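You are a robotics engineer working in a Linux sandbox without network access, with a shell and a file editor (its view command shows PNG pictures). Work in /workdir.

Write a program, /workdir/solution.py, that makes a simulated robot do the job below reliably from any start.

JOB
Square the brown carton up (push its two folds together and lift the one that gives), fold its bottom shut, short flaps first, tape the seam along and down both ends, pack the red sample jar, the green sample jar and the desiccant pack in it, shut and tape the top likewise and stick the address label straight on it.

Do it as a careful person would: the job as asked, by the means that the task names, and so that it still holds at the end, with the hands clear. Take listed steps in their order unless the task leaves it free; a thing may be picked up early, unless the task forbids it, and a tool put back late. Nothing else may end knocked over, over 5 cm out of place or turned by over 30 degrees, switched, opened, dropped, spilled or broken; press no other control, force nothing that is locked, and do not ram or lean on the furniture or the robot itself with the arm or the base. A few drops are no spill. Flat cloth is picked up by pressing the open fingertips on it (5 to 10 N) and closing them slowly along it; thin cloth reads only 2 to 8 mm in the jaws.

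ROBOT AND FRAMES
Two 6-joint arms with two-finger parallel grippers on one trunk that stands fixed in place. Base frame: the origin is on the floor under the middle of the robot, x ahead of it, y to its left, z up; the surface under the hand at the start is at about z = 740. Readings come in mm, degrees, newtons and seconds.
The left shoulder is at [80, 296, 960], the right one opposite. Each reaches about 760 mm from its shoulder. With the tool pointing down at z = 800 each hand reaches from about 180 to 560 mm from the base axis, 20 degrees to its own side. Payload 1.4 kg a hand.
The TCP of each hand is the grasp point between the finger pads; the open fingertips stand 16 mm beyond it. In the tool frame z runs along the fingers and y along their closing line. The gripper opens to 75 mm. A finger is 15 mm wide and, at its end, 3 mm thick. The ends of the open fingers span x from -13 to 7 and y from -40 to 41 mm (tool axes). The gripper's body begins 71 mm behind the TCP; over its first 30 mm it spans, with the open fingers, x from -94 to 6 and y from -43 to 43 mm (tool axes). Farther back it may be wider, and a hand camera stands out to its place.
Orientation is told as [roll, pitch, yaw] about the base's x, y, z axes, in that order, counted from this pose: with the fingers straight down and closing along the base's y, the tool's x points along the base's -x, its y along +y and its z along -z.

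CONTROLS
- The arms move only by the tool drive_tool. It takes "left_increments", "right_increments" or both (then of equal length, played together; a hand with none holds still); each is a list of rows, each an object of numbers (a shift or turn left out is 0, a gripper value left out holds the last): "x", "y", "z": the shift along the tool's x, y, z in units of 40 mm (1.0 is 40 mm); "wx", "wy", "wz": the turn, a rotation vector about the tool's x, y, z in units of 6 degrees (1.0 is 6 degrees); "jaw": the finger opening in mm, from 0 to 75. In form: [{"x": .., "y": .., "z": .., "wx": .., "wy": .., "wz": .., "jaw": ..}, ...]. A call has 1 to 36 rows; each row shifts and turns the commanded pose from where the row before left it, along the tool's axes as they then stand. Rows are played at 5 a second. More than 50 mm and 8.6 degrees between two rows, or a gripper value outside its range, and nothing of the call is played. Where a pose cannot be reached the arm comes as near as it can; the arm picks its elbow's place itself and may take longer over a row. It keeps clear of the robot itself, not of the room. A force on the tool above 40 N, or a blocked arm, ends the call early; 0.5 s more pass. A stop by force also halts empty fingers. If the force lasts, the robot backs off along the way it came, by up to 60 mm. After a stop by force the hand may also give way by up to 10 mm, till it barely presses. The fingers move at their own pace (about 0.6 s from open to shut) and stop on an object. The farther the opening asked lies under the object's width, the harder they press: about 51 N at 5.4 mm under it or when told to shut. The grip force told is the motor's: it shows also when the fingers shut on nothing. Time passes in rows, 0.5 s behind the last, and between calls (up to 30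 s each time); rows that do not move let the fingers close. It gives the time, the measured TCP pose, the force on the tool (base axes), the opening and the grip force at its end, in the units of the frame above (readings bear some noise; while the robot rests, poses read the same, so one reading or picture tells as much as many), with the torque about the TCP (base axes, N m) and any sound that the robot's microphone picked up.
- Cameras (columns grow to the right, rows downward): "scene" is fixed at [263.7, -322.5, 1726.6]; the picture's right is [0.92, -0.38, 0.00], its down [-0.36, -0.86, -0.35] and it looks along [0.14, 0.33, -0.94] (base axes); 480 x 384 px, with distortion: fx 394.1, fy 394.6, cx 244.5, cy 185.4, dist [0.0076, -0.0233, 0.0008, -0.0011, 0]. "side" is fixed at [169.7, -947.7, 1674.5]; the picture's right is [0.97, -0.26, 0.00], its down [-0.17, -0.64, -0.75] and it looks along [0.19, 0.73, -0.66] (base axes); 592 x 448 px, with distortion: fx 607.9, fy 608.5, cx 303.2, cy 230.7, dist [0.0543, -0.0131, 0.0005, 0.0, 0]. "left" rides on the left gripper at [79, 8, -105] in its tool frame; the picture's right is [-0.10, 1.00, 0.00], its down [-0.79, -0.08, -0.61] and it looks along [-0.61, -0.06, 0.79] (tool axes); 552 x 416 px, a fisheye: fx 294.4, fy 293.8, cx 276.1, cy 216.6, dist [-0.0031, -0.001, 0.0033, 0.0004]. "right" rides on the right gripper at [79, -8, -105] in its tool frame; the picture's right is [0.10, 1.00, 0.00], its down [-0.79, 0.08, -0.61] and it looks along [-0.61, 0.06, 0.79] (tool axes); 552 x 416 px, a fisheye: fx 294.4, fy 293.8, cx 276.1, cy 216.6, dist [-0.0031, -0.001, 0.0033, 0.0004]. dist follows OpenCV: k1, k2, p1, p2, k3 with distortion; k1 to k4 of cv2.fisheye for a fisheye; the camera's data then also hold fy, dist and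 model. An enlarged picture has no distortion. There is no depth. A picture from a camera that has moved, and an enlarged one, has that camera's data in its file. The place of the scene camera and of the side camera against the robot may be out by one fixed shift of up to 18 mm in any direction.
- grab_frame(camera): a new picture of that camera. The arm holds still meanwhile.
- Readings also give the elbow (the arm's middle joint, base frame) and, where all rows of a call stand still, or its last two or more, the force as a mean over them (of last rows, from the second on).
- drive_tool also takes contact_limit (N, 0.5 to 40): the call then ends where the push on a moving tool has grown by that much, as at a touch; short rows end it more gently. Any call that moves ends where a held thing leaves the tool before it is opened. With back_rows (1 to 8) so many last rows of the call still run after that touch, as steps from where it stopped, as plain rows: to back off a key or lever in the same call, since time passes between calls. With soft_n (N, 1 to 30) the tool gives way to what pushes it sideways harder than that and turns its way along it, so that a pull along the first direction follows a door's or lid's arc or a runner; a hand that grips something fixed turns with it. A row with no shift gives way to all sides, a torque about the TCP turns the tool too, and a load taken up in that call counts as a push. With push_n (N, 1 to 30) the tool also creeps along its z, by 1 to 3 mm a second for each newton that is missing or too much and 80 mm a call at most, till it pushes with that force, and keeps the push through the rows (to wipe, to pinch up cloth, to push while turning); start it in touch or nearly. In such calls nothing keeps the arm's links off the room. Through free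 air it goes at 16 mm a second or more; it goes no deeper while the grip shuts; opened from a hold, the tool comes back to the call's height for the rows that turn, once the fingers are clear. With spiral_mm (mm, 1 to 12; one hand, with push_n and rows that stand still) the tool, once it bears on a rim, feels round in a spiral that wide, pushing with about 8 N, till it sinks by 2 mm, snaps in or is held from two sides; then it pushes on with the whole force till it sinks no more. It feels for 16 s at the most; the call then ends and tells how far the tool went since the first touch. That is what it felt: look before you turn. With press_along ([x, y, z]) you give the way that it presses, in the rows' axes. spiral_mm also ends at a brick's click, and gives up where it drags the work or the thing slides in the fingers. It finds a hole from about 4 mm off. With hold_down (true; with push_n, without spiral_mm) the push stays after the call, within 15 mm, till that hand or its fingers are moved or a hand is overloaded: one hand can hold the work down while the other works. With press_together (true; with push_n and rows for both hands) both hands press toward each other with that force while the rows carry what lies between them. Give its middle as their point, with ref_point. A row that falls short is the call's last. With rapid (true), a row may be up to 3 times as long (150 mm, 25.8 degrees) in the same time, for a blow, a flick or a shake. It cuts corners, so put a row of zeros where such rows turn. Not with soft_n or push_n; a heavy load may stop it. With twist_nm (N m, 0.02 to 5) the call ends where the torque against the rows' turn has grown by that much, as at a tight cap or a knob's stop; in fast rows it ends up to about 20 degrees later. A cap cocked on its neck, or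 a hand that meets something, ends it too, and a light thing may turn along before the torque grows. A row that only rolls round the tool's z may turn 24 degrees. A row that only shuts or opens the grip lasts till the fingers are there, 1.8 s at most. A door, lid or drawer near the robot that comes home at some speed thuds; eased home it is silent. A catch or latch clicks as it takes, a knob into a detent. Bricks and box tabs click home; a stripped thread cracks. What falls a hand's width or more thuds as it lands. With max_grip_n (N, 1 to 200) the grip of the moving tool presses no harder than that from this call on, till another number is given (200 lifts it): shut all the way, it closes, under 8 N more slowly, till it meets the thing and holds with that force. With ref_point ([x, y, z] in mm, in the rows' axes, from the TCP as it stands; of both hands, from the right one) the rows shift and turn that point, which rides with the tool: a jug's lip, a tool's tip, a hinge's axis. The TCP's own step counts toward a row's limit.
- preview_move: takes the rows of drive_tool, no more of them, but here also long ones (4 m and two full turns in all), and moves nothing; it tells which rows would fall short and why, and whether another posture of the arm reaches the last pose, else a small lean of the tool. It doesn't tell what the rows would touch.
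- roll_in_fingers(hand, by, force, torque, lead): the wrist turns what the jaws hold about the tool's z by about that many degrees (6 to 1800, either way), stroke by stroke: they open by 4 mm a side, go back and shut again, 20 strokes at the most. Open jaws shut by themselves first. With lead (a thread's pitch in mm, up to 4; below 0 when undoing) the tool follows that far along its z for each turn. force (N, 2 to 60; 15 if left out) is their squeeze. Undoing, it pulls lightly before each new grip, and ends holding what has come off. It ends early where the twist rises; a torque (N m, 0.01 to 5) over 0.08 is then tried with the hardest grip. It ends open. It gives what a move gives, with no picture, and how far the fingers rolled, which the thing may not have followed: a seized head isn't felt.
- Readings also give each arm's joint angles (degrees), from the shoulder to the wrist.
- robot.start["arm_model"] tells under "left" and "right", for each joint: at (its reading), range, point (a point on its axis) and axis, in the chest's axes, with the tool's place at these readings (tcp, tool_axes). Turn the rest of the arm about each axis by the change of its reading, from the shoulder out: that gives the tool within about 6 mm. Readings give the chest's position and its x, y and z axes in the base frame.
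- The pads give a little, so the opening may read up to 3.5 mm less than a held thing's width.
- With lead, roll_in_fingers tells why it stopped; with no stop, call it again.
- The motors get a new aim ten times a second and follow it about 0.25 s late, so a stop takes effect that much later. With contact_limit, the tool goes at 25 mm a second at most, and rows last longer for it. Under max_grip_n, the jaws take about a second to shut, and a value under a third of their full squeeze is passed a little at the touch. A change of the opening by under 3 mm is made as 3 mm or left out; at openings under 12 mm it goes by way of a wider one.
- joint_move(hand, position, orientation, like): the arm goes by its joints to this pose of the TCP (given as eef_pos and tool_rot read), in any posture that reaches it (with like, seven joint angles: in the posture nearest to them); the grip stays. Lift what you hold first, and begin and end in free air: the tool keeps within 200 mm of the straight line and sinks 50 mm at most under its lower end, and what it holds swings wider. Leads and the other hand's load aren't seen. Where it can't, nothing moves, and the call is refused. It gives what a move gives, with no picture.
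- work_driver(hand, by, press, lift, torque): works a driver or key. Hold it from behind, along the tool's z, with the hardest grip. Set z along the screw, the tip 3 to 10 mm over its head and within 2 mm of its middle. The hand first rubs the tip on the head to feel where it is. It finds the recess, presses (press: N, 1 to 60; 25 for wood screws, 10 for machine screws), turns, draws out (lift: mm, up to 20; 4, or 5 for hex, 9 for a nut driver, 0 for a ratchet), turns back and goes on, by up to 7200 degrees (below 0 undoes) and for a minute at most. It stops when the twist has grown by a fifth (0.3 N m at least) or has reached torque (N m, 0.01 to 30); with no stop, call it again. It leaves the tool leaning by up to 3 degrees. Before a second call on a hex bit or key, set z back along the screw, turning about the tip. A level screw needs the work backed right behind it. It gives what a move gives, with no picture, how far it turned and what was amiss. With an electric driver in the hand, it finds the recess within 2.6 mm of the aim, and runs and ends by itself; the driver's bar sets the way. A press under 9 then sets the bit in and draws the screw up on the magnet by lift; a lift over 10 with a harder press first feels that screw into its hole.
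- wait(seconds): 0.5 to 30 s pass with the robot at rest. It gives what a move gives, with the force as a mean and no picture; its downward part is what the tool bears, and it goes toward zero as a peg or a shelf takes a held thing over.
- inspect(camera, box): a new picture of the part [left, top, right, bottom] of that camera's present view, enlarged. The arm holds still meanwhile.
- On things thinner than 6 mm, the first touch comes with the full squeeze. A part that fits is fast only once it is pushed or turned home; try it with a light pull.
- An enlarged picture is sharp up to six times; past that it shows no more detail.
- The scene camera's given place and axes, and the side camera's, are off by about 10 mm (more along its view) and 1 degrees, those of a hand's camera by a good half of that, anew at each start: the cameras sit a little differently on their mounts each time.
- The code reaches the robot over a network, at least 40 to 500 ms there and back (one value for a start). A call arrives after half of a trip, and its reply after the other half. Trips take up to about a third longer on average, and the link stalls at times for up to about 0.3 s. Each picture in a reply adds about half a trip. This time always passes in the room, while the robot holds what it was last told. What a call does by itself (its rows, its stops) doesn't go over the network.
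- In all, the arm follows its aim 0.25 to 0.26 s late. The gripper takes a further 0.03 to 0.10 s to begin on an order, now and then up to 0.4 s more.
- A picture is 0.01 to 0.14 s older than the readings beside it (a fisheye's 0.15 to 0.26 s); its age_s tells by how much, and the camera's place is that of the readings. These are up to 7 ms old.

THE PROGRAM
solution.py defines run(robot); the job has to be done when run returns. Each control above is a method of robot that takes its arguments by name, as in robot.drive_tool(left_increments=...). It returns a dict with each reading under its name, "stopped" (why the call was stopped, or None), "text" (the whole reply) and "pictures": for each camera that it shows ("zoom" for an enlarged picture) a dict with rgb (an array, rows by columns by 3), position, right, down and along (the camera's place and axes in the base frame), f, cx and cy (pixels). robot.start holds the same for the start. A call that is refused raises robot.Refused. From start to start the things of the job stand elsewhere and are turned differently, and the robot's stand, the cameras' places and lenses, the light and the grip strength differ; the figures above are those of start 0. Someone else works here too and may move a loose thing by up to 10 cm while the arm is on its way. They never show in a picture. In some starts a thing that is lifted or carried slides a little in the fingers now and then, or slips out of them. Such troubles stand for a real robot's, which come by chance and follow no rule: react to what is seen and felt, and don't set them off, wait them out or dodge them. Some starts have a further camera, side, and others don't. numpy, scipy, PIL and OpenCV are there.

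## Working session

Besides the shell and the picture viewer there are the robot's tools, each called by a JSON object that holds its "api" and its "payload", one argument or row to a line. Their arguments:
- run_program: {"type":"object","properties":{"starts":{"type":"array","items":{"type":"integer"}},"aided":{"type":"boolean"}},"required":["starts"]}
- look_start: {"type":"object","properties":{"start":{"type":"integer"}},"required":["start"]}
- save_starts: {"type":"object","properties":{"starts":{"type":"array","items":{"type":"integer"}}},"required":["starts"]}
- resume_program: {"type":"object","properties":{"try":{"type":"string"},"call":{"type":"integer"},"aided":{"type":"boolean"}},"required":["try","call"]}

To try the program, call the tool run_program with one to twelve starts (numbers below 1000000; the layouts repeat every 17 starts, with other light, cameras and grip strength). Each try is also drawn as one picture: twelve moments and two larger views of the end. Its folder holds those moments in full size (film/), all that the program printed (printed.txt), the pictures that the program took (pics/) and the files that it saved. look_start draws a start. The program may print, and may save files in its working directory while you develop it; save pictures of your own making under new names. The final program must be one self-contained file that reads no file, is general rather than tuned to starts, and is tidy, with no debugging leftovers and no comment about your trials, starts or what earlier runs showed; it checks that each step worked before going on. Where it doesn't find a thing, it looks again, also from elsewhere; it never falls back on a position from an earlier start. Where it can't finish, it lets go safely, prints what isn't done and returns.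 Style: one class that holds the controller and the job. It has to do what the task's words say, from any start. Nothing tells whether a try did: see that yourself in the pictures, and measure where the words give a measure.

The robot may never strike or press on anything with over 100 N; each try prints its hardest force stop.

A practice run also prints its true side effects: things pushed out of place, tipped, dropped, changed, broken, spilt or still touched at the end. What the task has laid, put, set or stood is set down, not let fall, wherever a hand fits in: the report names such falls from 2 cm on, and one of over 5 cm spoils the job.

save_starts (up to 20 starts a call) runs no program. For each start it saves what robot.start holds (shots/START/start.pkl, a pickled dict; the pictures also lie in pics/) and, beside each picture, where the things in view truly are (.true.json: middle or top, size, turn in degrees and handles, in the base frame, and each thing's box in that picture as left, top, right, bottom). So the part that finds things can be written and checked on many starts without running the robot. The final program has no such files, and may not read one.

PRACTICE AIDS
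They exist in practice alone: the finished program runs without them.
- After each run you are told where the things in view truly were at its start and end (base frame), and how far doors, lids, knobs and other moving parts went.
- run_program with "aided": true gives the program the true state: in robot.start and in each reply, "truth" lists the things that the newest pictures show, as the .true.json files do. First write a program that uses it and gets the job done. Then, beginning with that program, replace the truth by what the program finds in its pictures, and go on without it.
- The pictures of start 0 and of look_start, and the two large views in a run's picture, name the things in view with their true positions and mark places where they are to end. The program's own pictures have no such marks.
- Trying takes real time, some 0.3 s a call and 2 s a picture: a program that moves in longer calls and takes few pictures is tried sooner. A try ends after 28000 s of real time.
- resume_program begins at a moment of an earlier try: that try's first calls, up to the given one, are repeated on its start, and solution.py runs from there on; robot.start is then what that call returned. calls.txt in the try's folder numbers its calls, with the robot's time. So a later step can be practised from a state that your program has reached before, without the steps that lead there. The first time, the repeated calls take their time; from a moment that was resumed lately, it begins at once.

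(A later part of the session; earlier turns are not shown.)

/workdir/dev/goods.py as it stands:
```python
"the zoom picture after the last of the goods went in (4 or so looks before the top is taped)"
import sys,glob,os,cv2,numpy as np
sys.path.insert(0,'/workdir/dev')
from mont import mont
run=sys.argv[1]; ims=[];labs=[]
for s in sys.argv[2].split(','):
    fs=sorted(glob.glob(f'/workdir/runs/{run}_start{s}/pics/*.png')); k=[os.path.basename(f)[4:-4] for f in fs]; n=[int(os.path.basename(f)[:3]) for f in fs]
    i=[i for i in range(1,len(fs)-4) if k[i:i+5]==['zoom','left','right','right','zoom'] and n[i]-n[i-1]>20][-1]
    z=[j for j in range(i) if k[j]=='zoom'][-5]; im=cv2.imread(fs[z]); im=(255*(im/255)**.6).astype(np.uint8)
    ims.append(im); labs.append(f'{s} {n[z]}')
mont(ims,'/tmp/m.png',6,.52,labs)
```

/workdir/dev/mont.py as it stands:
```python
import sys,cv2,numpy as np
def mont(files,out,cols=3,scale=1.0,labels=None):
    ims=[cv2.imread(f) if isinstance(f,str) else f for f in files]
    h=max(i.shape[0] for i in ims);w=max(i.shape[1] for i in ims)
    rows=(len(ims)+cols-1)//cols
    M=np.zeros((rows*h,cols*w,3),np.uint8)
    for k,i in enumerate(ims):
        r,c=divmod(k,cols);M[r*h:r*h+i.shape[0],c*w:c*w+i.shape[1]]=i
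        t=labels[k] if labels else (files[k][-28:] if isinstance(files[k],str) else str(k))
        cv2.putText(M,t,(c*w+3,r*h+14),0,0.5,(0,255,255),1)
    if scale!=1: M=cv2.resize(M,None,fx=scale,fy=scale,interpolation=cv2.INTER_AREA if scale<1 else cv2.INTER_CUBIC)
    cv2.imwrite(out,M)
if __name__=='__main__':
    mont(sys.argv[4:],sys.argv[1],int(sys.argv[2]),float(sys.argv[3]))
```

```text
truly, at the start (base frame, mm): brown carton middle [503.0, -199.0, 742.0], turned -95.0 degrees; red sample jar middle [371.0, 117.0, 760.0], turned 11.0 degrees; brown carton inside top [458.0, -195.0, 823.0], turned -95.0 degrees; green sample jar middle [448.0, 181.0, 760.0], turned 72.0 degrees; desiccant pack middle [428.0, -8.0, 752.0], turned 50.0 degrees; address label middle [582.0, 83.0, 815.0], turned -74.0 degrees; brown carton left bottom flap middle [419.0, -156.0, 748.0], turned to 0.0 degrees (shut 90.0, open 0.0); brown carton front bottom flap middle [412.0, -191.0, 742.0], turned to 0.0 degrees (shut 90.0, open 0.0); label feeder middle [607.0, 90.0, 777.0], turned -74.0 degrees; brown carton left wall middle [506.0, -164.0, 748.0], turned to 2.0 degrees (shut 90.0, open 0.0); brown carton back bottom flap middle [398.0, -350.0, 751.0], turned to 0.0 degrees (shut 90.0, open 0.0); brown carton right bottom flap middle [399.0, -386.0, 745.0], turned to -0.0 degrees (shut 90.0, open 0.0); brown carton back wall middle [489.0, -358.0, 751.0], turned to 178.0 degrees (shut 90.0, open 0.0); brown carton left top flap middle [593.0, -171.0, 748.0], turned to 0.0 degrees (shut 90.0, open 0.0); brown carton front top flap middle [594.0, -207.0, 742.0], turned to 0.0 degrees (shut 90.0, open 0.0); brown carton right wall middle [486.0, -393.0, 745.0], turned to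 2.0 degrees (shut 90.0, open 0.0)
truly, at the end (base frame, mm): brown carton middle [408.0, -305.0, 792.0], turned 149.0 degrees; red sample jar middle [524.0, -270.0, 767.0], turned -25.0 degrees; brown carton inside top [451.0, -235.0, 748.0], turned 149.0 degrees; desiccant pack middle [400.0, -198.0, 759.0], turned 141.0 degrees; address label middle [433.0, -263.0, 845.0], turned -119.0 degrees; brown carton right top flap middle [385.0, -196.0, 839.0], turned to 89.8 degrees (shut 90.0, open 0.0); brown carton front top flap middle [429.0, -271.0, 843.0], turned to 90.1 degrees (shut 90.0, open 0.0); label feeder middle [607.0, 90.0, 777.0], turned -74.0 degrees; brown carton back top flap middle [472.0, -200.0, 843.0], turned to 90.1 degrees (shut 90.0, open 0.0); brown carton right wall middle [350.0, -175.0, 792.0], turned to 89.8 degrees (shut 90.0, open 0.0)
truly, parts that move: brown carton left bottom flap turns from 90 (shut) to 0 (open) degrees: 0 at the start, 0 to 139.1 on the way, 89.7 at the end; brown carton front bottom flap turns from 90 (shut) to 0 (open) degrees: 0 at the start, -3.2 to 90.3 on the way, 90 at the end; brown carton left wall turns from 90 (shut) to 0 (open) degrees: 2 at the start, 2 to 89.9 on the way, 89.8 at the end; brown carton back bottom flap turns from 90 (shut) to 0 (open) degrees: 0 at the start, -2 to 90.3 on the way, 90 at the end; brown carton right bottom flap turns from 90 (shut) to 0 (open) degrees: -0 at the start, -0 to 137.9 on the way, 89.7 at the end; brown carton back wall turns from 90 (shut) to 0 (open) degrees: 178 at the start, 90.1 to 178 on the way, 90.2 at the end; brown carton left top flap turns from 90 (shut) to 0 (open) degrees: 0 at the start, 0 to 129.7 on the way, 89.8 at the end; brown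 carton front top flap turns from 90 (shut) to 0 (open) degrees: 0 at the start, -1.2 to 90.3 on the way, 90.1 at the end
The carton is packed, taped and labelled.

start 146: the program ran to its end; ended at 1394 s after 509 calls; force stops 0; side effects: none; picture: runs/117_start146/film.png
truly, at the start (base frame, mm): brown carton middle [344.0, -38.0, 742.0], turned -88.0 degrees; red sample jar middle [287.0, 152.0, 760.0], turned -107.0 degrees; brown carton inside top [299.0, -39.0, 823.0], turned -88.0 degrees; green sample jar middle [457.0, 312.0, 760.0], turned -74.0 degrees; desiccant pack middle [322.0, 253.0, 752.0], turned -69.0 degrees; address label middle [459.0, 185.0, 815.0], turned -97.0 degrees; brown carton left bottom flap middle [255.0, -5.0, 748.0], turned to 0.0 degrees (shut 90.0, open 0.0); brown carton front bottom flap middle [252.0, -41.0, 742.0], turned to 0.0 degrees (shut 90.0, open 0.0); brown carton left wall middle [343.0, -3.0, 748.0], turned to 2.0 degrees (shut 90.0, open 0.0); brown carton left top flap middle [430.0, -1.0, 748.0], turned to 0.0 degrees (shut 90.0, open 0.0); brown carton back bottom flap middle [257.0, -200.0, 751.0], turned to 0.0 degrees (shut 90.0, open 0.0); brown carton front top flap middle [435.0, -36.0, 742.0], turned to 0.0 degrees (shut 90.0, open 0.0); brown carton back wall middle [348.0, -198.0, 751.0], turned to 178.0 degrees (shut 90.0, open 0.0); brown carton right bottom flap middle [262.0, -235.0, 745.0], turned to -0.0 degrees (shut 90.0, open 0.0); brown carton right wall middle [349.0, -233.0, 745.0], turned to 2.0 degrees (shut 90.0, open 0.0); brown carton back top flap middle [439.0, -195.0, 751.0], turned to 0.0 degrees (shut 90.0, open 0.0)
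truly, at the end (base frame, mm): brown carton middle [422.0, -205.0, 792.0], turned 148.0 degrees; red sample jar middle [527.0, -168.0, 767.0], turned 160.0 degrees; brown carton inside top [465.0, -135.0, 748.0], turned 148.0 degrees; green sample jar middle [483.0, -140.0, 765.0], turned -146.0 degrees; desiccant pack middle [410.0, -104.0, 759.0], turned -34.0 degrees; address label middle [442.0, -164.0, 845.0], turned -124.0 degrees; label feeder middle [484.0, 182.0, 777.0], turned -97.0 degrees; brown carton front top flap middle [443.0, -170.0, 843.0], turned to 90.1 degrees (shut 90.0, open 0.0); brown carton right top flap middle [400.0, -95.0, 839.0], turned to 89.8 degrees (shut 90.0, open 0.0)
truly, parts that move: brown carton left bottom flap turns from 90 (shut) to 0 (open) degrees: 0 at the start, 0 to 139.5 on the way, 89.7 at the end; brown carton front bottom flap turns from 90 (shut) to 0 (open) degrees: 0 at the start, -2.3 to 90.3 on the way, 90 at the end; brown carton left wall turns from 90 (shut) to 0 (open) degrees: 2 at the start, 2 to 103.3 on the way, 89.6 at the end; brown carton left top flap turns from 90 (shut) to 0 (open) degrees: 0 at the start, 0 to 128.9 on the way, 89.8 at the end; brown carton back bottom flap turns from 90 (shut) to 0 (open) degrees: 0 at the start, -2.1 to 90.3 on the way, 90 at the end; brown carton front top flap turns from 90 (shut) to 0 (open) degrees: 0 at the start, -0.8 to 90.3 on the way, 90.1 at the end; brown carton back wall turns from 90 (shut) to 0 (open) degrees: 178 at the start, 76.7 to 178 on the way, 90.4 at the end; brown carton right bottom flap turns from 90 (shut) to 0 (open) degrees: -0 at the start, -0 to 138.2 on the way, 89.7 at the end
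Trouble in or after tape: stopped in row 7 (right hand): the held thing left the tool; the commanded pose is now the measured one
The carton is packed, taped and labelled.

start 147: the program ran to its end; ended at 1231 s after 497 calls; force stops 0; side effects: none; picture: runs/117_start147/film.png
truly, at the start (base frame, mm): red sample jar middle [366.0, 53.0, 760.0], turned -166.0 degrees; brown carton inside top [467.0, -120.0, 823.0], turned -90.0 degrees; green sample jar middle [372.0, 137.0, 760.0], turned -15.0 degrees; desiccant pack middle [530.0, 259.0, 752.0], turned 138.0 degrees; address label middle [627.0, 140.0, 815.0], turned -90.0 degrees; brown carton left bottom flap middle [425.0, -85.0, 748.0], turned to 0.0 degrees (shut 90.0, open 0.0); brown carton front bottom flap middle [421.0, -120.0, 742.0], turned to 0.0 degrees (shut 90.0, open 0.0); brown carton back bottom flap middle [421.0, -280.0, 751.0], turned to 0.0 degrees (shut 90.0, open 0.0); brown carton left wall middle [512.0, -85.0, 748.0], turned to 2.0 degrees (shut 90.0, open 0.0); brown carton right bottom flap middle [424.0, -315.0, 745.0], turned to -0.0 degrees (shut 90.0, open 0.0); brown carton back wall middle [512.0, -280.0, 751.0], turned to 178.0 degrees (shut 90.0, open 0.0); brown carton right wall middle [512.0, -315.0, 745.0], turned to 2.0 degrees (shut 90.0, open 0.0); brown carton left top flap middle [599.0, -85.0, 748.0], turned to 0.0 degrees (shut 90.0, open 0.0); brown carton front top flap middle [603.0, -120.0, 742.0], turned to 0.0 degrees (shut 90.0, open 0.0); brown carton back top flap middle [603.0, -280.0, 751.0], turned to 0.0 degrees (shut 90.0, open 0.0); label feeder middle [653.0, 140.0, 777.0], turned -90.0 degrees
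truly, at the end (base frame, mm): brown carton middle [421.0, -196.0, 792.0], turned 146.0 degrees; red sample jar middle [532.0, -169.0, 767.0], turned -151.0 degrees; brown carton inside top [467.0, -128.0, 748.0], turned 146.0 degrees; green sample jar middle [485.0, -132.0, 765.0], turned -47.0 degrees; address label middle [449.0, -162.0, 845.0], turned -124.0 degrees; brown carton front top flap middle [444.0, -163.0, 843.0], turned to 90.1 degrees (shut 90.0, open 0.0); label feeder middle [653.0, 140.0, 777.0], turned -90.0 degrees; brown carton right top flap middle [403.0, -85.0, 839.0], turned to 89.8 degrees (shut 90.0, open 0.0); brown carton right wall middle [369.0, -63.0, 792.0], turned to 89.5 degrees (shut 90.0, open 0.0)
truly, parts that move: brown carton left bottom flap turns from 90 (shut) to 0 (open) degrees: 0 at the start, 0 to 138.8 on the way, 89.7 at the end; brown carton front bottom flap turns from 90 (shut) to 0 (open) degrees: 0 at the start, -2 to 90.3 on the way, 90 at the end; brown carton back bottom flap turns from 90 (shut) to 0 (open) degrees: 0 at the start, -2.2 to 90.3 on the way, 90 at the end; brown carton left wall turns from 90 (shut) to 0 (open) degrees: 2 at the start, 2 to 101.1 on the way, 89.5 at the end; brown carton right bottom flap turns from 90 (shut) to 0 (open) degrees: -0 at the start, -0 to 137.9 on the way, 89.7 at the end; brown carton back wall turns from 90 (shut) to 0 (open) degrees: 178 at the start, 78.9 to 178 on the way, 90.5 at the end; brown carton right wall turns from 90 (shut) to 0 (open) degrees: 2 at the start, 2 to 101.1 on the way, 89.5 at the end; brown carton left top flap turns from 90 (shut) to 0 (open) degrees: 0 at the start, 0 to 128.9 on the way, 89.8 at the end
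The carton is packed, taped and labelled.

start 148: the program ran to its end; ended at 1337 s after 523 calls; force stops 0; side effects: none; picture: runs/117_start148/film.png
truly, at the start (base frame, mm): brown carton middle [463.0, -155.0, 742.0], turned -7.0 degrees; red sample jar middle [401.0, 271.0, 760.0], turned -14.0 degrees; brown carton inside top [458.0, -200.0, 823.0], turned -7.0 degrees; green sample jar middle [405.0, 54.0, 760.0], turned 136.0 degrees; desiccant pack middle [381.0, 156.0, 752.0], turned -98.0 degrees; address label middle [569.0, 68.0, 815.0], turned -109.0 degrees; brown carton left bottom flap middle [418.0, -238.0, 748.0], turned to 0.0 degrees (shut 90.0, open 0.0); brown carton left wall middle [428.0, -151.0, 748.0], turned to 2.0 degrees (shut 90.0, open 0.0); brown carton front bottom flap middle [453.0, -246.0, 742.0], turned to 0.0 degrees (shut 90.0, open 0.0); brown carton left top flap middle [439.0, -64.0, 748.0], turned to 0.0 degrees (shut 90.0, open 0.0); brown carton front top flap middle [474.0, -65.0, 742.0], turned to 0.0 degrees (shut 90.0, open 0.0); brown carton back bottom flap middle [611.0, -265.0, 751.0], turned to 0.0 degrees (shut 90.0, open 0.0); label feeder middle [593.0, 59.0, 777.0], turned -109.0 degrees; brown carton back wall middle [622.0, -174.0, 751.0], turned to 178.0 degrees (shut 90.0, open 0.0); brown carton right bottom flap middle [647.0, -265.0, 745.0], turned to -0.0 degrees (shut 90.0, open 0.0); brown carton back top flap middle [633.0, -83.0, 751.0], turned to 0.0 degrees (shut 90.0, open 0.0)
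truly, at the end (base frame, mm): brown carton middle [410.0, -205.0, 792.0], turned 145.0 degrees; red sample jar middle [518.0, -179.0, 767.0], turned -77.0 degrees; brown carton inside top [457.0, -138.0, 748.0], turned 145.0 degrees; green sample jar middle [475.0, -144.0, 765.0], turned 119.0 degrees; desiccant pack middle [407.0, -101.0, 759.0], turned -40.0 degrees; address label middle [440.0, -161.0, 845.0], turned -125.0 degrees; brown carton front top flap middle [433.0, -172.0, 843.0], turned to 90.2 degrees (shut 90.0, open 0.0); brown carton right top flap middle [394.0, -94.0, 839.0], turned to 89.9 degrees (shut 90.0, open 0.0); label feeder middle [593.0, 59.0, 777.0], turned -109.0 degrees; brown carton back top flap middle [479.0, -104.0, 843.0], turned to 90.2 degrees (shut 90.0, open 0.0)
truly, parts that move: brown carton left bottom flap turns from 90 (shut) to 0 (open) degrees: 0 at the start, 0 to 140.5 on the way, 89.7 at the end; brown carton left wall turns from 90 (shut) to 0 (open) degrees: 2 at the start, 2 to 102.7 on the way, 89.4 at the end; brown carton front bottom flap turns from 90 (shut) to 0 (open) degrees: 0 at the start, -2.1 to 90.3 on the way, 90 at the end; brown carton left top flap turns from 90 (shut) to 0 (open) degrees: 0 at the start, 0 to 128.9 on the way, 89.9 at the end; brown carton front top flap turns from 90 (shut) to 0 (open) degrees: 0 at the start, -0.8 to 90.3 on the way, 90.2 at the end; brown carton back bottom flap turns from 90 (shut) to 0 (open) degrees: 0 at the start, -2.2 to 90.3 on the way, 90 at the end; brown carton back wall turns from 90 (shut) to 0 (open) degrees: 178 at the start, 77.3 to 178 on the way, 90.6 at the end; brown carton right bottom flap turns from 90 (shut) to 0 (open) degrees: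 -0 at the start, -0.1 to 137.3 on the way, 89.7 at the end
The carton is packed, taped and labelled.

start 149: the program ran to its end; ended at 1522 s after 632 calls; force stops 0; side effects: none; picture: runs/117_start149/film.png
truly, at the start (base frame, mm): brown carton middle [512.0, -220.0, 742.0], turned -90.0 degrees; red sample jar middle [628.0, -69.0, 760.0], turned 99.0 degrees; brown carton inside top [467.0, -220.0, 823.0], turned -90.0 degrees; green sample jar middle [409.0, 80.0, 760.0], turned -90.0 degrees; desiccant pack middle [499.0, 64.0, 752.0], turned -16.0 degrees; address label middle [627.0, 40.0, 815.0], turned -90.0 degrees; brown carton left bottom flap middle [424.0, -185.0, 748.0], turned to 0.0 degrees (shut 90.0, open 0.0); brown carton front bottom flap middle [421.0, -220.0, 742.0], turned to 0.0 degrees (shut 90.0, open 0.0); brown carton left wall middle [512.0, -185.0, 748.0], turned to 2.0 degrees (shut 90.0, open 0.0); brown carton back bottom flap middle [421.0, -380.0, 751.0], turned to 0.0 degrees (shut 90.0, open 0.0); brown carton right bottom flap middle [424.0, -415.0, 745.0], turned to -0.0 degrees (shut 90.0, open 0.0); brown carton back wall middle [512.0, -380.0, 751.0], turned to 178.0 degrees (shut 90.0, open 0.0); brown carton left top flap middle [599.0, -185.0, 748.0], turned to 0.0 degrees (shut 90.0, open 0.0); brown carton front top flap middle [603.0, -220.0, 742.0], turned to 0.0 degrees (shut 90.0, open 0.0); brown carton right wall middle [512.0, -415.0, 745.0], turned to 2.0 degrees (shut 90.0, open 0.0); brown carton back top flap middle [603.0, -380.0, 751.0], turned to 0.0 degrees (shut 90.0, open 0.0)
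truly, at the end (base frame, mm): brown carton middle [406.0, -290.0, 792.0], turned 144.0 degrees; red sample jar middle [519.0, -263.0, 767.0], turned 46.0 degrees; brown carton inside top [454.0, -224.0, 748.0], turned 144.0 degrees; green sample jar middle [477.0, -228.0, 766.0], turned -109.0 degrees; desiccant pack middle [402.0, -183.0, 759.0], turned 134.0 degrees; address label middle [430.0, -250.0, 845.0], turned -126.0 degrees; brown carton right top flap middle [393.0, -178.0, 839.0], turned to 89.8 degrees (shut 90.0, open 0.0); brown carton front top flap middle [430.0, -257.0, 843.0], turned to 90.1 degrees (shut 90.0, open 0.0); brown carton back top flap middle [479.0, -190.0, 843.0], turned to 90.1 degrees (shut 90.0, open 0.0); brown carton right wall middle [360.0, -154.0, 792.0], turned to 89.7 degrees (shut 90.0, open 0.0); brown carton left top flap middle [516.0, -269.0, 839.0], turned to 89.8 degrees (shut 90.0, open 0.0)
truly, parts that move: brown carton left bottom flap turns from 90 (shut) to 0 (open) degrees: 0 at the start, 0 to 138.9 on the way, 89.7 at the end; brown carton front bottom flap turns from 90 (shut) to 0 (open) degrees: 0 at the start, -2.9 to 90.3 on the way, 90 at the end; brown carton left wall turns from 90 (shut) to 0 (open) degrees: 2 at the start, 2 to 95.6 on the way, 89.7 at the end; brown carton back bottom flap turns from 90 (shut) to 0 (open) degrees: 0 at the start, -2.2 to 90.3 on the way, 90 at the end; brown carton right bottom flap turns from 90 (shut) to 0 (open) degrees: -0 at the start, -0 to 137.6 on the way, 89.7 at the end; brown carton back wall turns from 90 (shut) to 0 (open) degrees: 178 at the start, 84.4 to 178 on the way, 90.3 at the end; brown carton left top flap turns from 90 (shut) to 0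 (open) degrees: 0 at the start, 0 to 128.9 on the way, 89.8 at the end; brown carton front top flap turns from 90 (shut) to 0 (open) degrees: 0 at the start, -0.9 to 90.3 on the way, 90.1 at the end
Trouble in or after tape: the gun has slid in the fingers
Trouble in or after tape: stopped in row 9 (right hand): the held thing left the tool; the commanded pose is now the measured one
The carton is packed, taped and labelled.

start 150: the program ran to its end; ended at 1230 s after 536 calls; force stops 0; side effects: none; picture: runs/117_start150/film.png
truly, at the start (base frame, mm): brown carton middle [495.0, -35.0, 742.0], turned -93.0 degrees; red sample jar middle [450.0, 153.0, 760.0], turned -171.0 degrees; brown carton inside top [450.0, -33.0, 823.0], turned -93.0 degrees; green sample jar middle [495.0, 326.0, 760.0], turned -4.0 degrees; desiccant pack middle [417.0, 257.0, 752.0], turned -98.0 degrees; address label middle [673.0, 240.0, 815.0], turned -97.0 degrees; brown carton front bottom flap middle [404.0, -30.0, 742.0], turned to 0.0 degrees (shut 90.0, open 0.0); brown carton left bottom flap middle [410.0, 4.0, 748.0], turned to 0.0 degrees (shut 90.0, open 0.0); brown carton back bottom flap middle [395.0, -190.0, 751.0], turned to 0.0 degrees (shut 90.0, open 0.0); brown carton left wall middle [497.0, 0.0, 748.0], turned to 2.0 degrees (shut 90.0, open 0.0); brown carton right bottom flap middle [397.0, -225.0, 745.0], turned to -0.0 degrees (shut 90.0, open 0.0); brown carton back wall middle [487.0, -195.0, 751.0], turned to 178.0 degrees (shut 90.0, open 0.0); brown carton right wall middle [485.0, -230.0, 745.0], turned to 2.0 degrees (shut 90.0, open 0.0); brown carton left top flap middle [584.0, -5.0, 748.0], turned to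 0.0 degrees (shut 90.0, open 0.0); brown carton front top flap middle [586.0, -40.0, 742.0], turned to 0.0 degrees (shut 90.0, open 0.0); brown carton back top flap middle [578.0, -200.0, 751.0], turned to 0.0 degrees (shut 90.0, open 0.0)
truly, at the end (base frame, mm): brown carton middle [404.0, -207.0, 792.0], turned 145.0 degrees; red sample jar middle [516.0, -178.0, 767.0], turned 132.0 degrees; brown carton inside top [451.0, -141.0, 748.0], turned 145.0 degrees; green sample jar middle [472.0, -145.0, 765.0], turned -35.0 degrees; address label middle [427.0, -170.0, 845.0], turned -125.0 degrees; brown carton front top flap middle [428.0, -174.0, 843.0], turned to 90.1 degrees (shut 90.0, open 0.0); label feeder middle [698.0, 237.0, 777.0], turned -97.0 degrees; brown carton right top flap middle [389.0, -96.0, 839.0], turned to 89.9 degrees (shut 90.0, open 0.0)
truly, parts that move: brown carton front bottom flap turns from 90 (shut) to 0 (open) degrees: 0 at the start, -2.5 to 90.3 on the way, 90 at the end; brown carton left bottom flap turns from 90 (shut) to 0 (open) degrees: 0 at the start, 0 to 139.3 on the way, 89.7 at the end; brown carton back bottom flap turns from 90 (shut) to 0 (open) degrees: 0 at the start, -2.2 to 90.3 on the way, 90 at the end; brown carton left wall turns from 90 (shut) to 0 (open) degrees: 2 at the start, 2 to 99.9 on the way, 89.8 at the end; brown carton right bottom flap turns from 90 (shut) to 0 (open) degrees: -0 at the start, -0 to 136.1 on the way, 89.7 at the end; brown carton back wall turns from 90 (shut) to 0 (open) degrees: 178 at the start, 80.1 to 178 on the way, 90.2 at the end; brown carton right wall turns from 90 (shut) to 0 (open) degrees: 2 at the start, 2 to 99.9 on the way, 89.8 at the end; brown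 carton left top flap turns from 90 (shut) to 0 (open) degrees: 0 at the start, 0 to 128.9 on the way, 89.8 at the end
Trouble in or after open_flat: the red is not in the fingers
Trouble in or after fold_short: the carton has been moved
The carton is packed, taped and labelled.
```

```bash
cd /workdir
S=139,140,141,142,143,144,145,146,147,148,149,150
python3 dev/ends.py 117 $S && cp /tmp/m.png /tmp/ends.png; python3 dev/goods.py 117 $S && cp /tmp/m.png /tmp/goods.png
python3 dev/mont.py /tmp/m1.png 6 0.5 $(for s in ${S//,/ }; do ls runs/117_start$s/pics/*zoom.png | sort -t/ -k4 -n | tail -1; done); python3 -c "
from PIL import Image
for f in ('ends','goods','m1'): print(f,Image.open(f'/tmp/{f}.png').size)"
```

```text
139 [291, 508]
140 [267, 468]
141 [278, 496]
142 [278, 510]
143 [325, 556]
144 [270, 529]
145 [291, 523]
146 [269, 505]
147 [278, 494]
148 [305, 522]
149 [342, 620]
150 [300, 531]
ends (1520, 1140)
goods (1498, 399)
m1 (1440, 384)
```

View /tmp/m1.png

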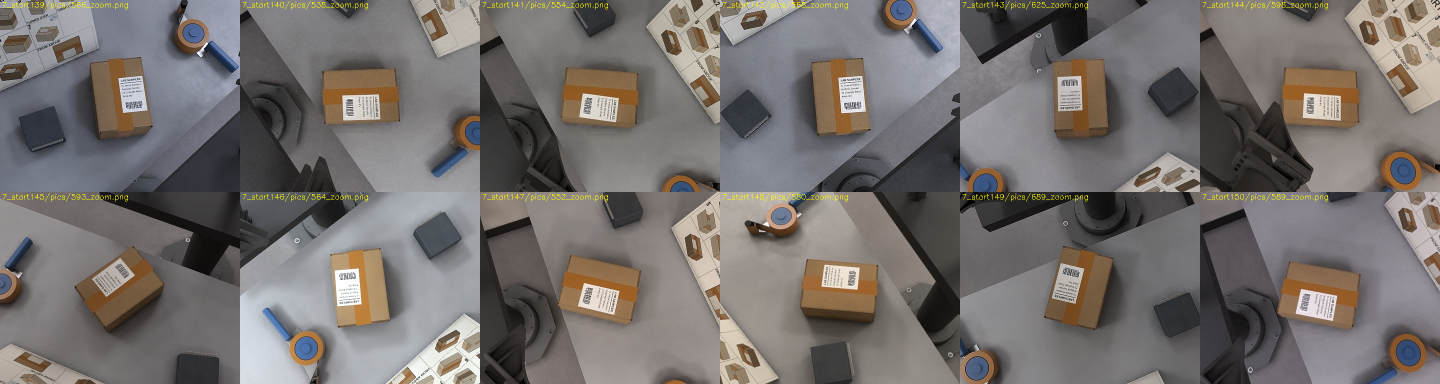

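View /tmp/ends.png

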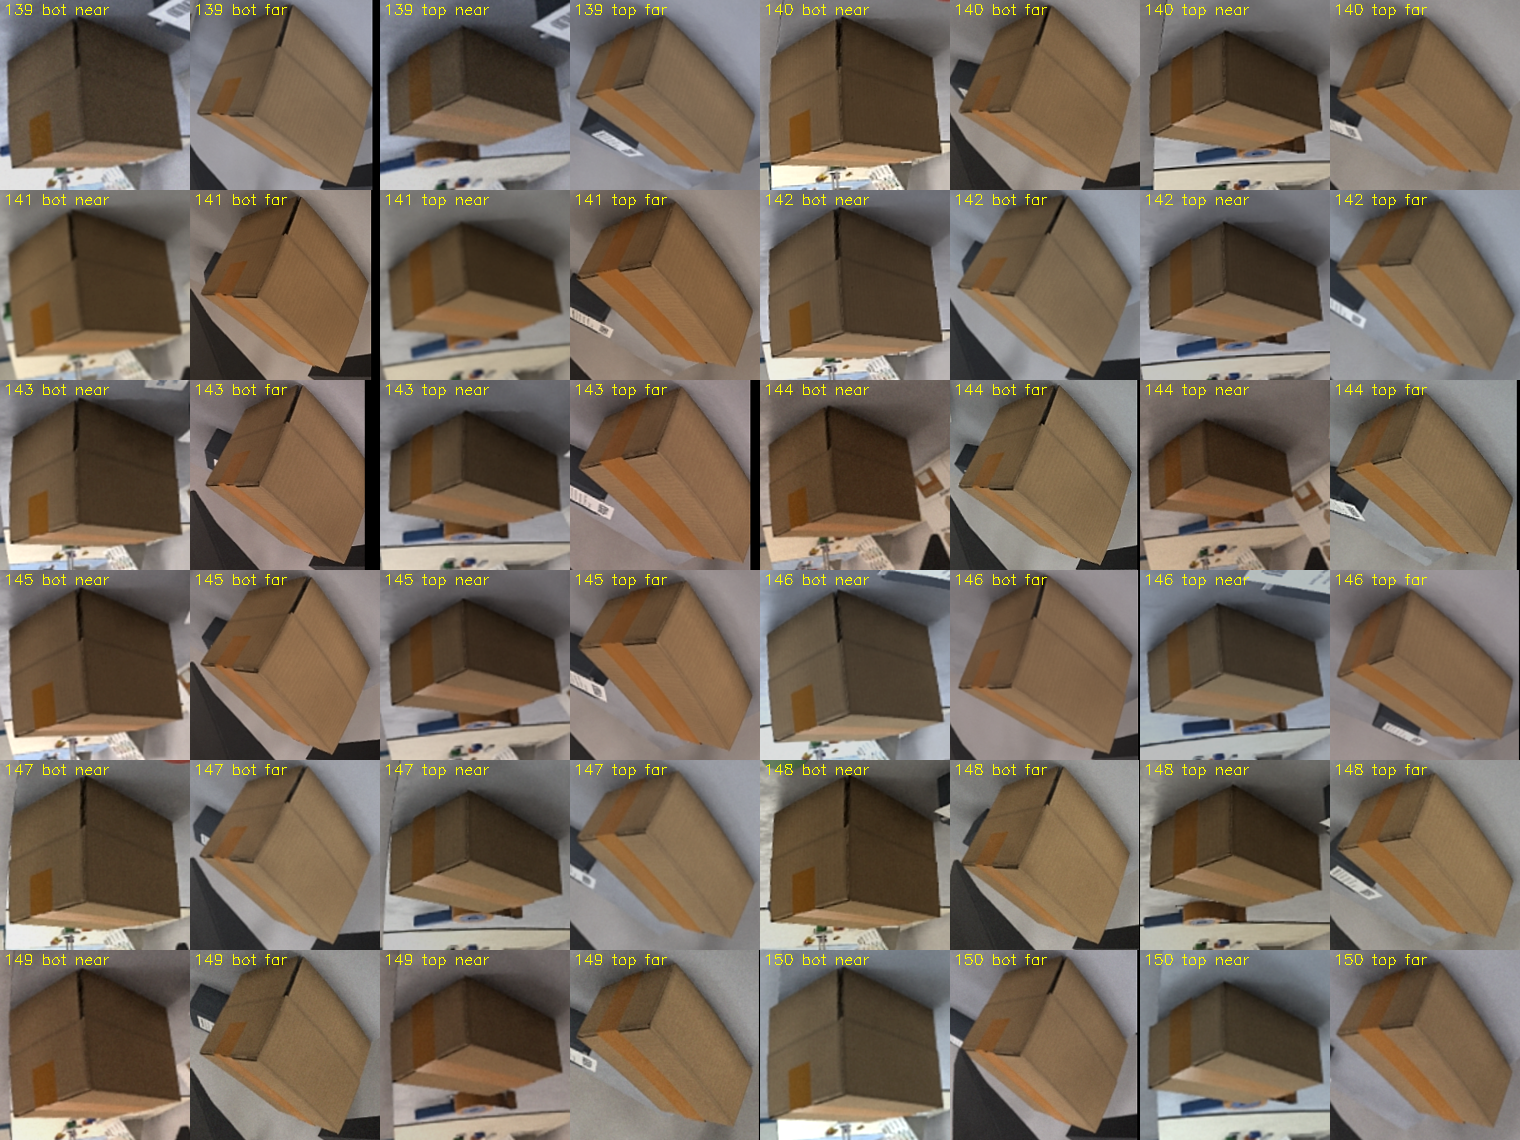

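View /tmp/goods.png

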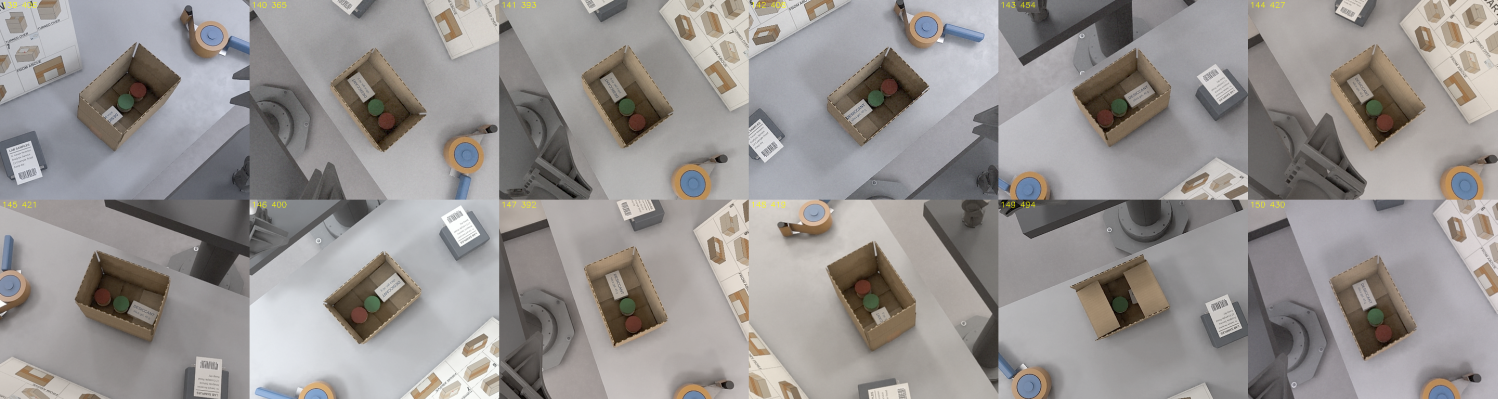

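```bash
cd /workdir; cmp solution.py runs/117_start150/solution.py && echo "solution.py is the file that was tried"
grep -n "^import\|^from\|^class " solution.py; echo; grep -n "#" solution.py; echo; grep -n -i "open(\|pickle\|truth\|imwrite\|imread\|np.save\|np.load\|debug\|todo\|trial\|start [0-9]\|run [0-9]" solution.py; echo; grep -n "print(" solution.py; python3 -m pyflakes solution.py 2>&1 | head; awk 'length>120' solution.py | wc -l
python3 - <<'E'
import re,ast
s=open('/workdir/solution.py').read(); t=ast.parse(s)
names=[n.name for n in ast.walk(t) if isinstance(n,ast.FunctionDef)]+[x.id for n in t.body if isinstance(n,ast.Assign) for y in n.targets for x in ast.walk(y) if isinstance(x,ast.Name)]
print('unused:',[n for n in set(names) if len(re.findall(r'\b'+n+r'\b',s))<2])
E
sed -n 1,30p solution.py
```

```text
solution.py is the file that was tried
8:import warnings
9:from collections import Counter
10:from contextlib import suppress
11:from functools import partial
12:from itertools import combinations, product
14:import cv2
15:import numpy as np
16:from scipy.ndimage import map_coordinates
17:from scipy.sparse.csgraph import dijkstra
18:from scipy.spatial.distance import cdist
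19:from scipy.spatial.transform import Rotation
281:class Packer:

306:    # ---- readings and motion
415:    # ---- clearance and routes
570:    # ---- cameras
757:    # ---- finding things
1038:    # ---- erecting the carton
1289:    # ---- folding the flaps
1426:    # ---- taping
1600:    # ---- turning over
1635:    # ---- the goods
1816:    # ---- the label
1894:    # ---- the job

258:                for trial in (x + step, x - step):
259:                    value = score(trial)
261:                        x, best = trial, value
817:            trials = np.tile(state, (len(angles), 1))
818:            trials[:, 4 + k] = 88 if k % 2 and state[[4, 6]].min() > 22 else angles
819:            state = max(trials, key=lambda x: self.contrast(cameras, x, k) - abs(x - state).sum() / 600)

1102:    def footprint(self):
1108:        room = self.room(self.plan_opening(self.footprint()), ('carton', 'gun', *GOODS), 0)
1113:        now = self.footprint()
1146:        now = self.footprint()
1163:        now, flat = self.footprint(), self.stance == LYING
1261:        if norm(flat - self.footprint()) > 0:
1968:                    return print('The carton is packed, taped and labelled.')
1974:                print(f'Trouble in or after {step.__name__}:', trouble)
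1987:        print('Not done:', ', '.join(part for part in done if not done[part]))
python3.13: No module named pyflakes
0
unused: ['__init__']
"""Erect, pack, tape and label a carton with two soft-jointed arms.

Lengths are in mm, angles in degrees, forces in N, all in the base frame.  A waypoint is
(position, axes, wrench): where the tool is to stand and what it is to exert there.  The joints
are springs, so a wrench is made by commanding them past the waypoint.  A set of boxes is
(centres, axes, half sizes).
"""
import warnings
from collections import Counter
from contextlib import suppress
from functools import partial
from itertools import combinations, product

import cv2
import numpy as np
from scipy.ndimage import map_coordinates
from scipy.sparse.csgraph import dijkstra
from scipy.spatial.distance import cdist
from scipy.spatial.transform import Rotation

LEFT, RIGHT = HANDS = ('left', 'right')
LYING, INVERTED, ON_END, UPRIGHT = 'lying', 'inverted', 'on end', 'upright'
HINGE = {INVERTED: 181.5, ON_END: 150, UPRIGHT: 104.4}
GOODS = 'red', 'green', 'pack'
TAPING, ROLLING = -35, -40
SLOTS = {'red': (TAPING, 78, 45), 'green': (TAPING, 21, 10), 'pack': (90, 65, 30)}
OTHER = {LEFT: RIGHT, RIGHT: LEFT}
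SIDE = {LEFT: 1, RIGHT: -1}
SHOULDER = {hand: np.array([60, 300. * SIDE[hand], 960]) for hand in HANDS}
JOINT_LOW = np.array([-148., -88, 2, -88, 2, -118])
```

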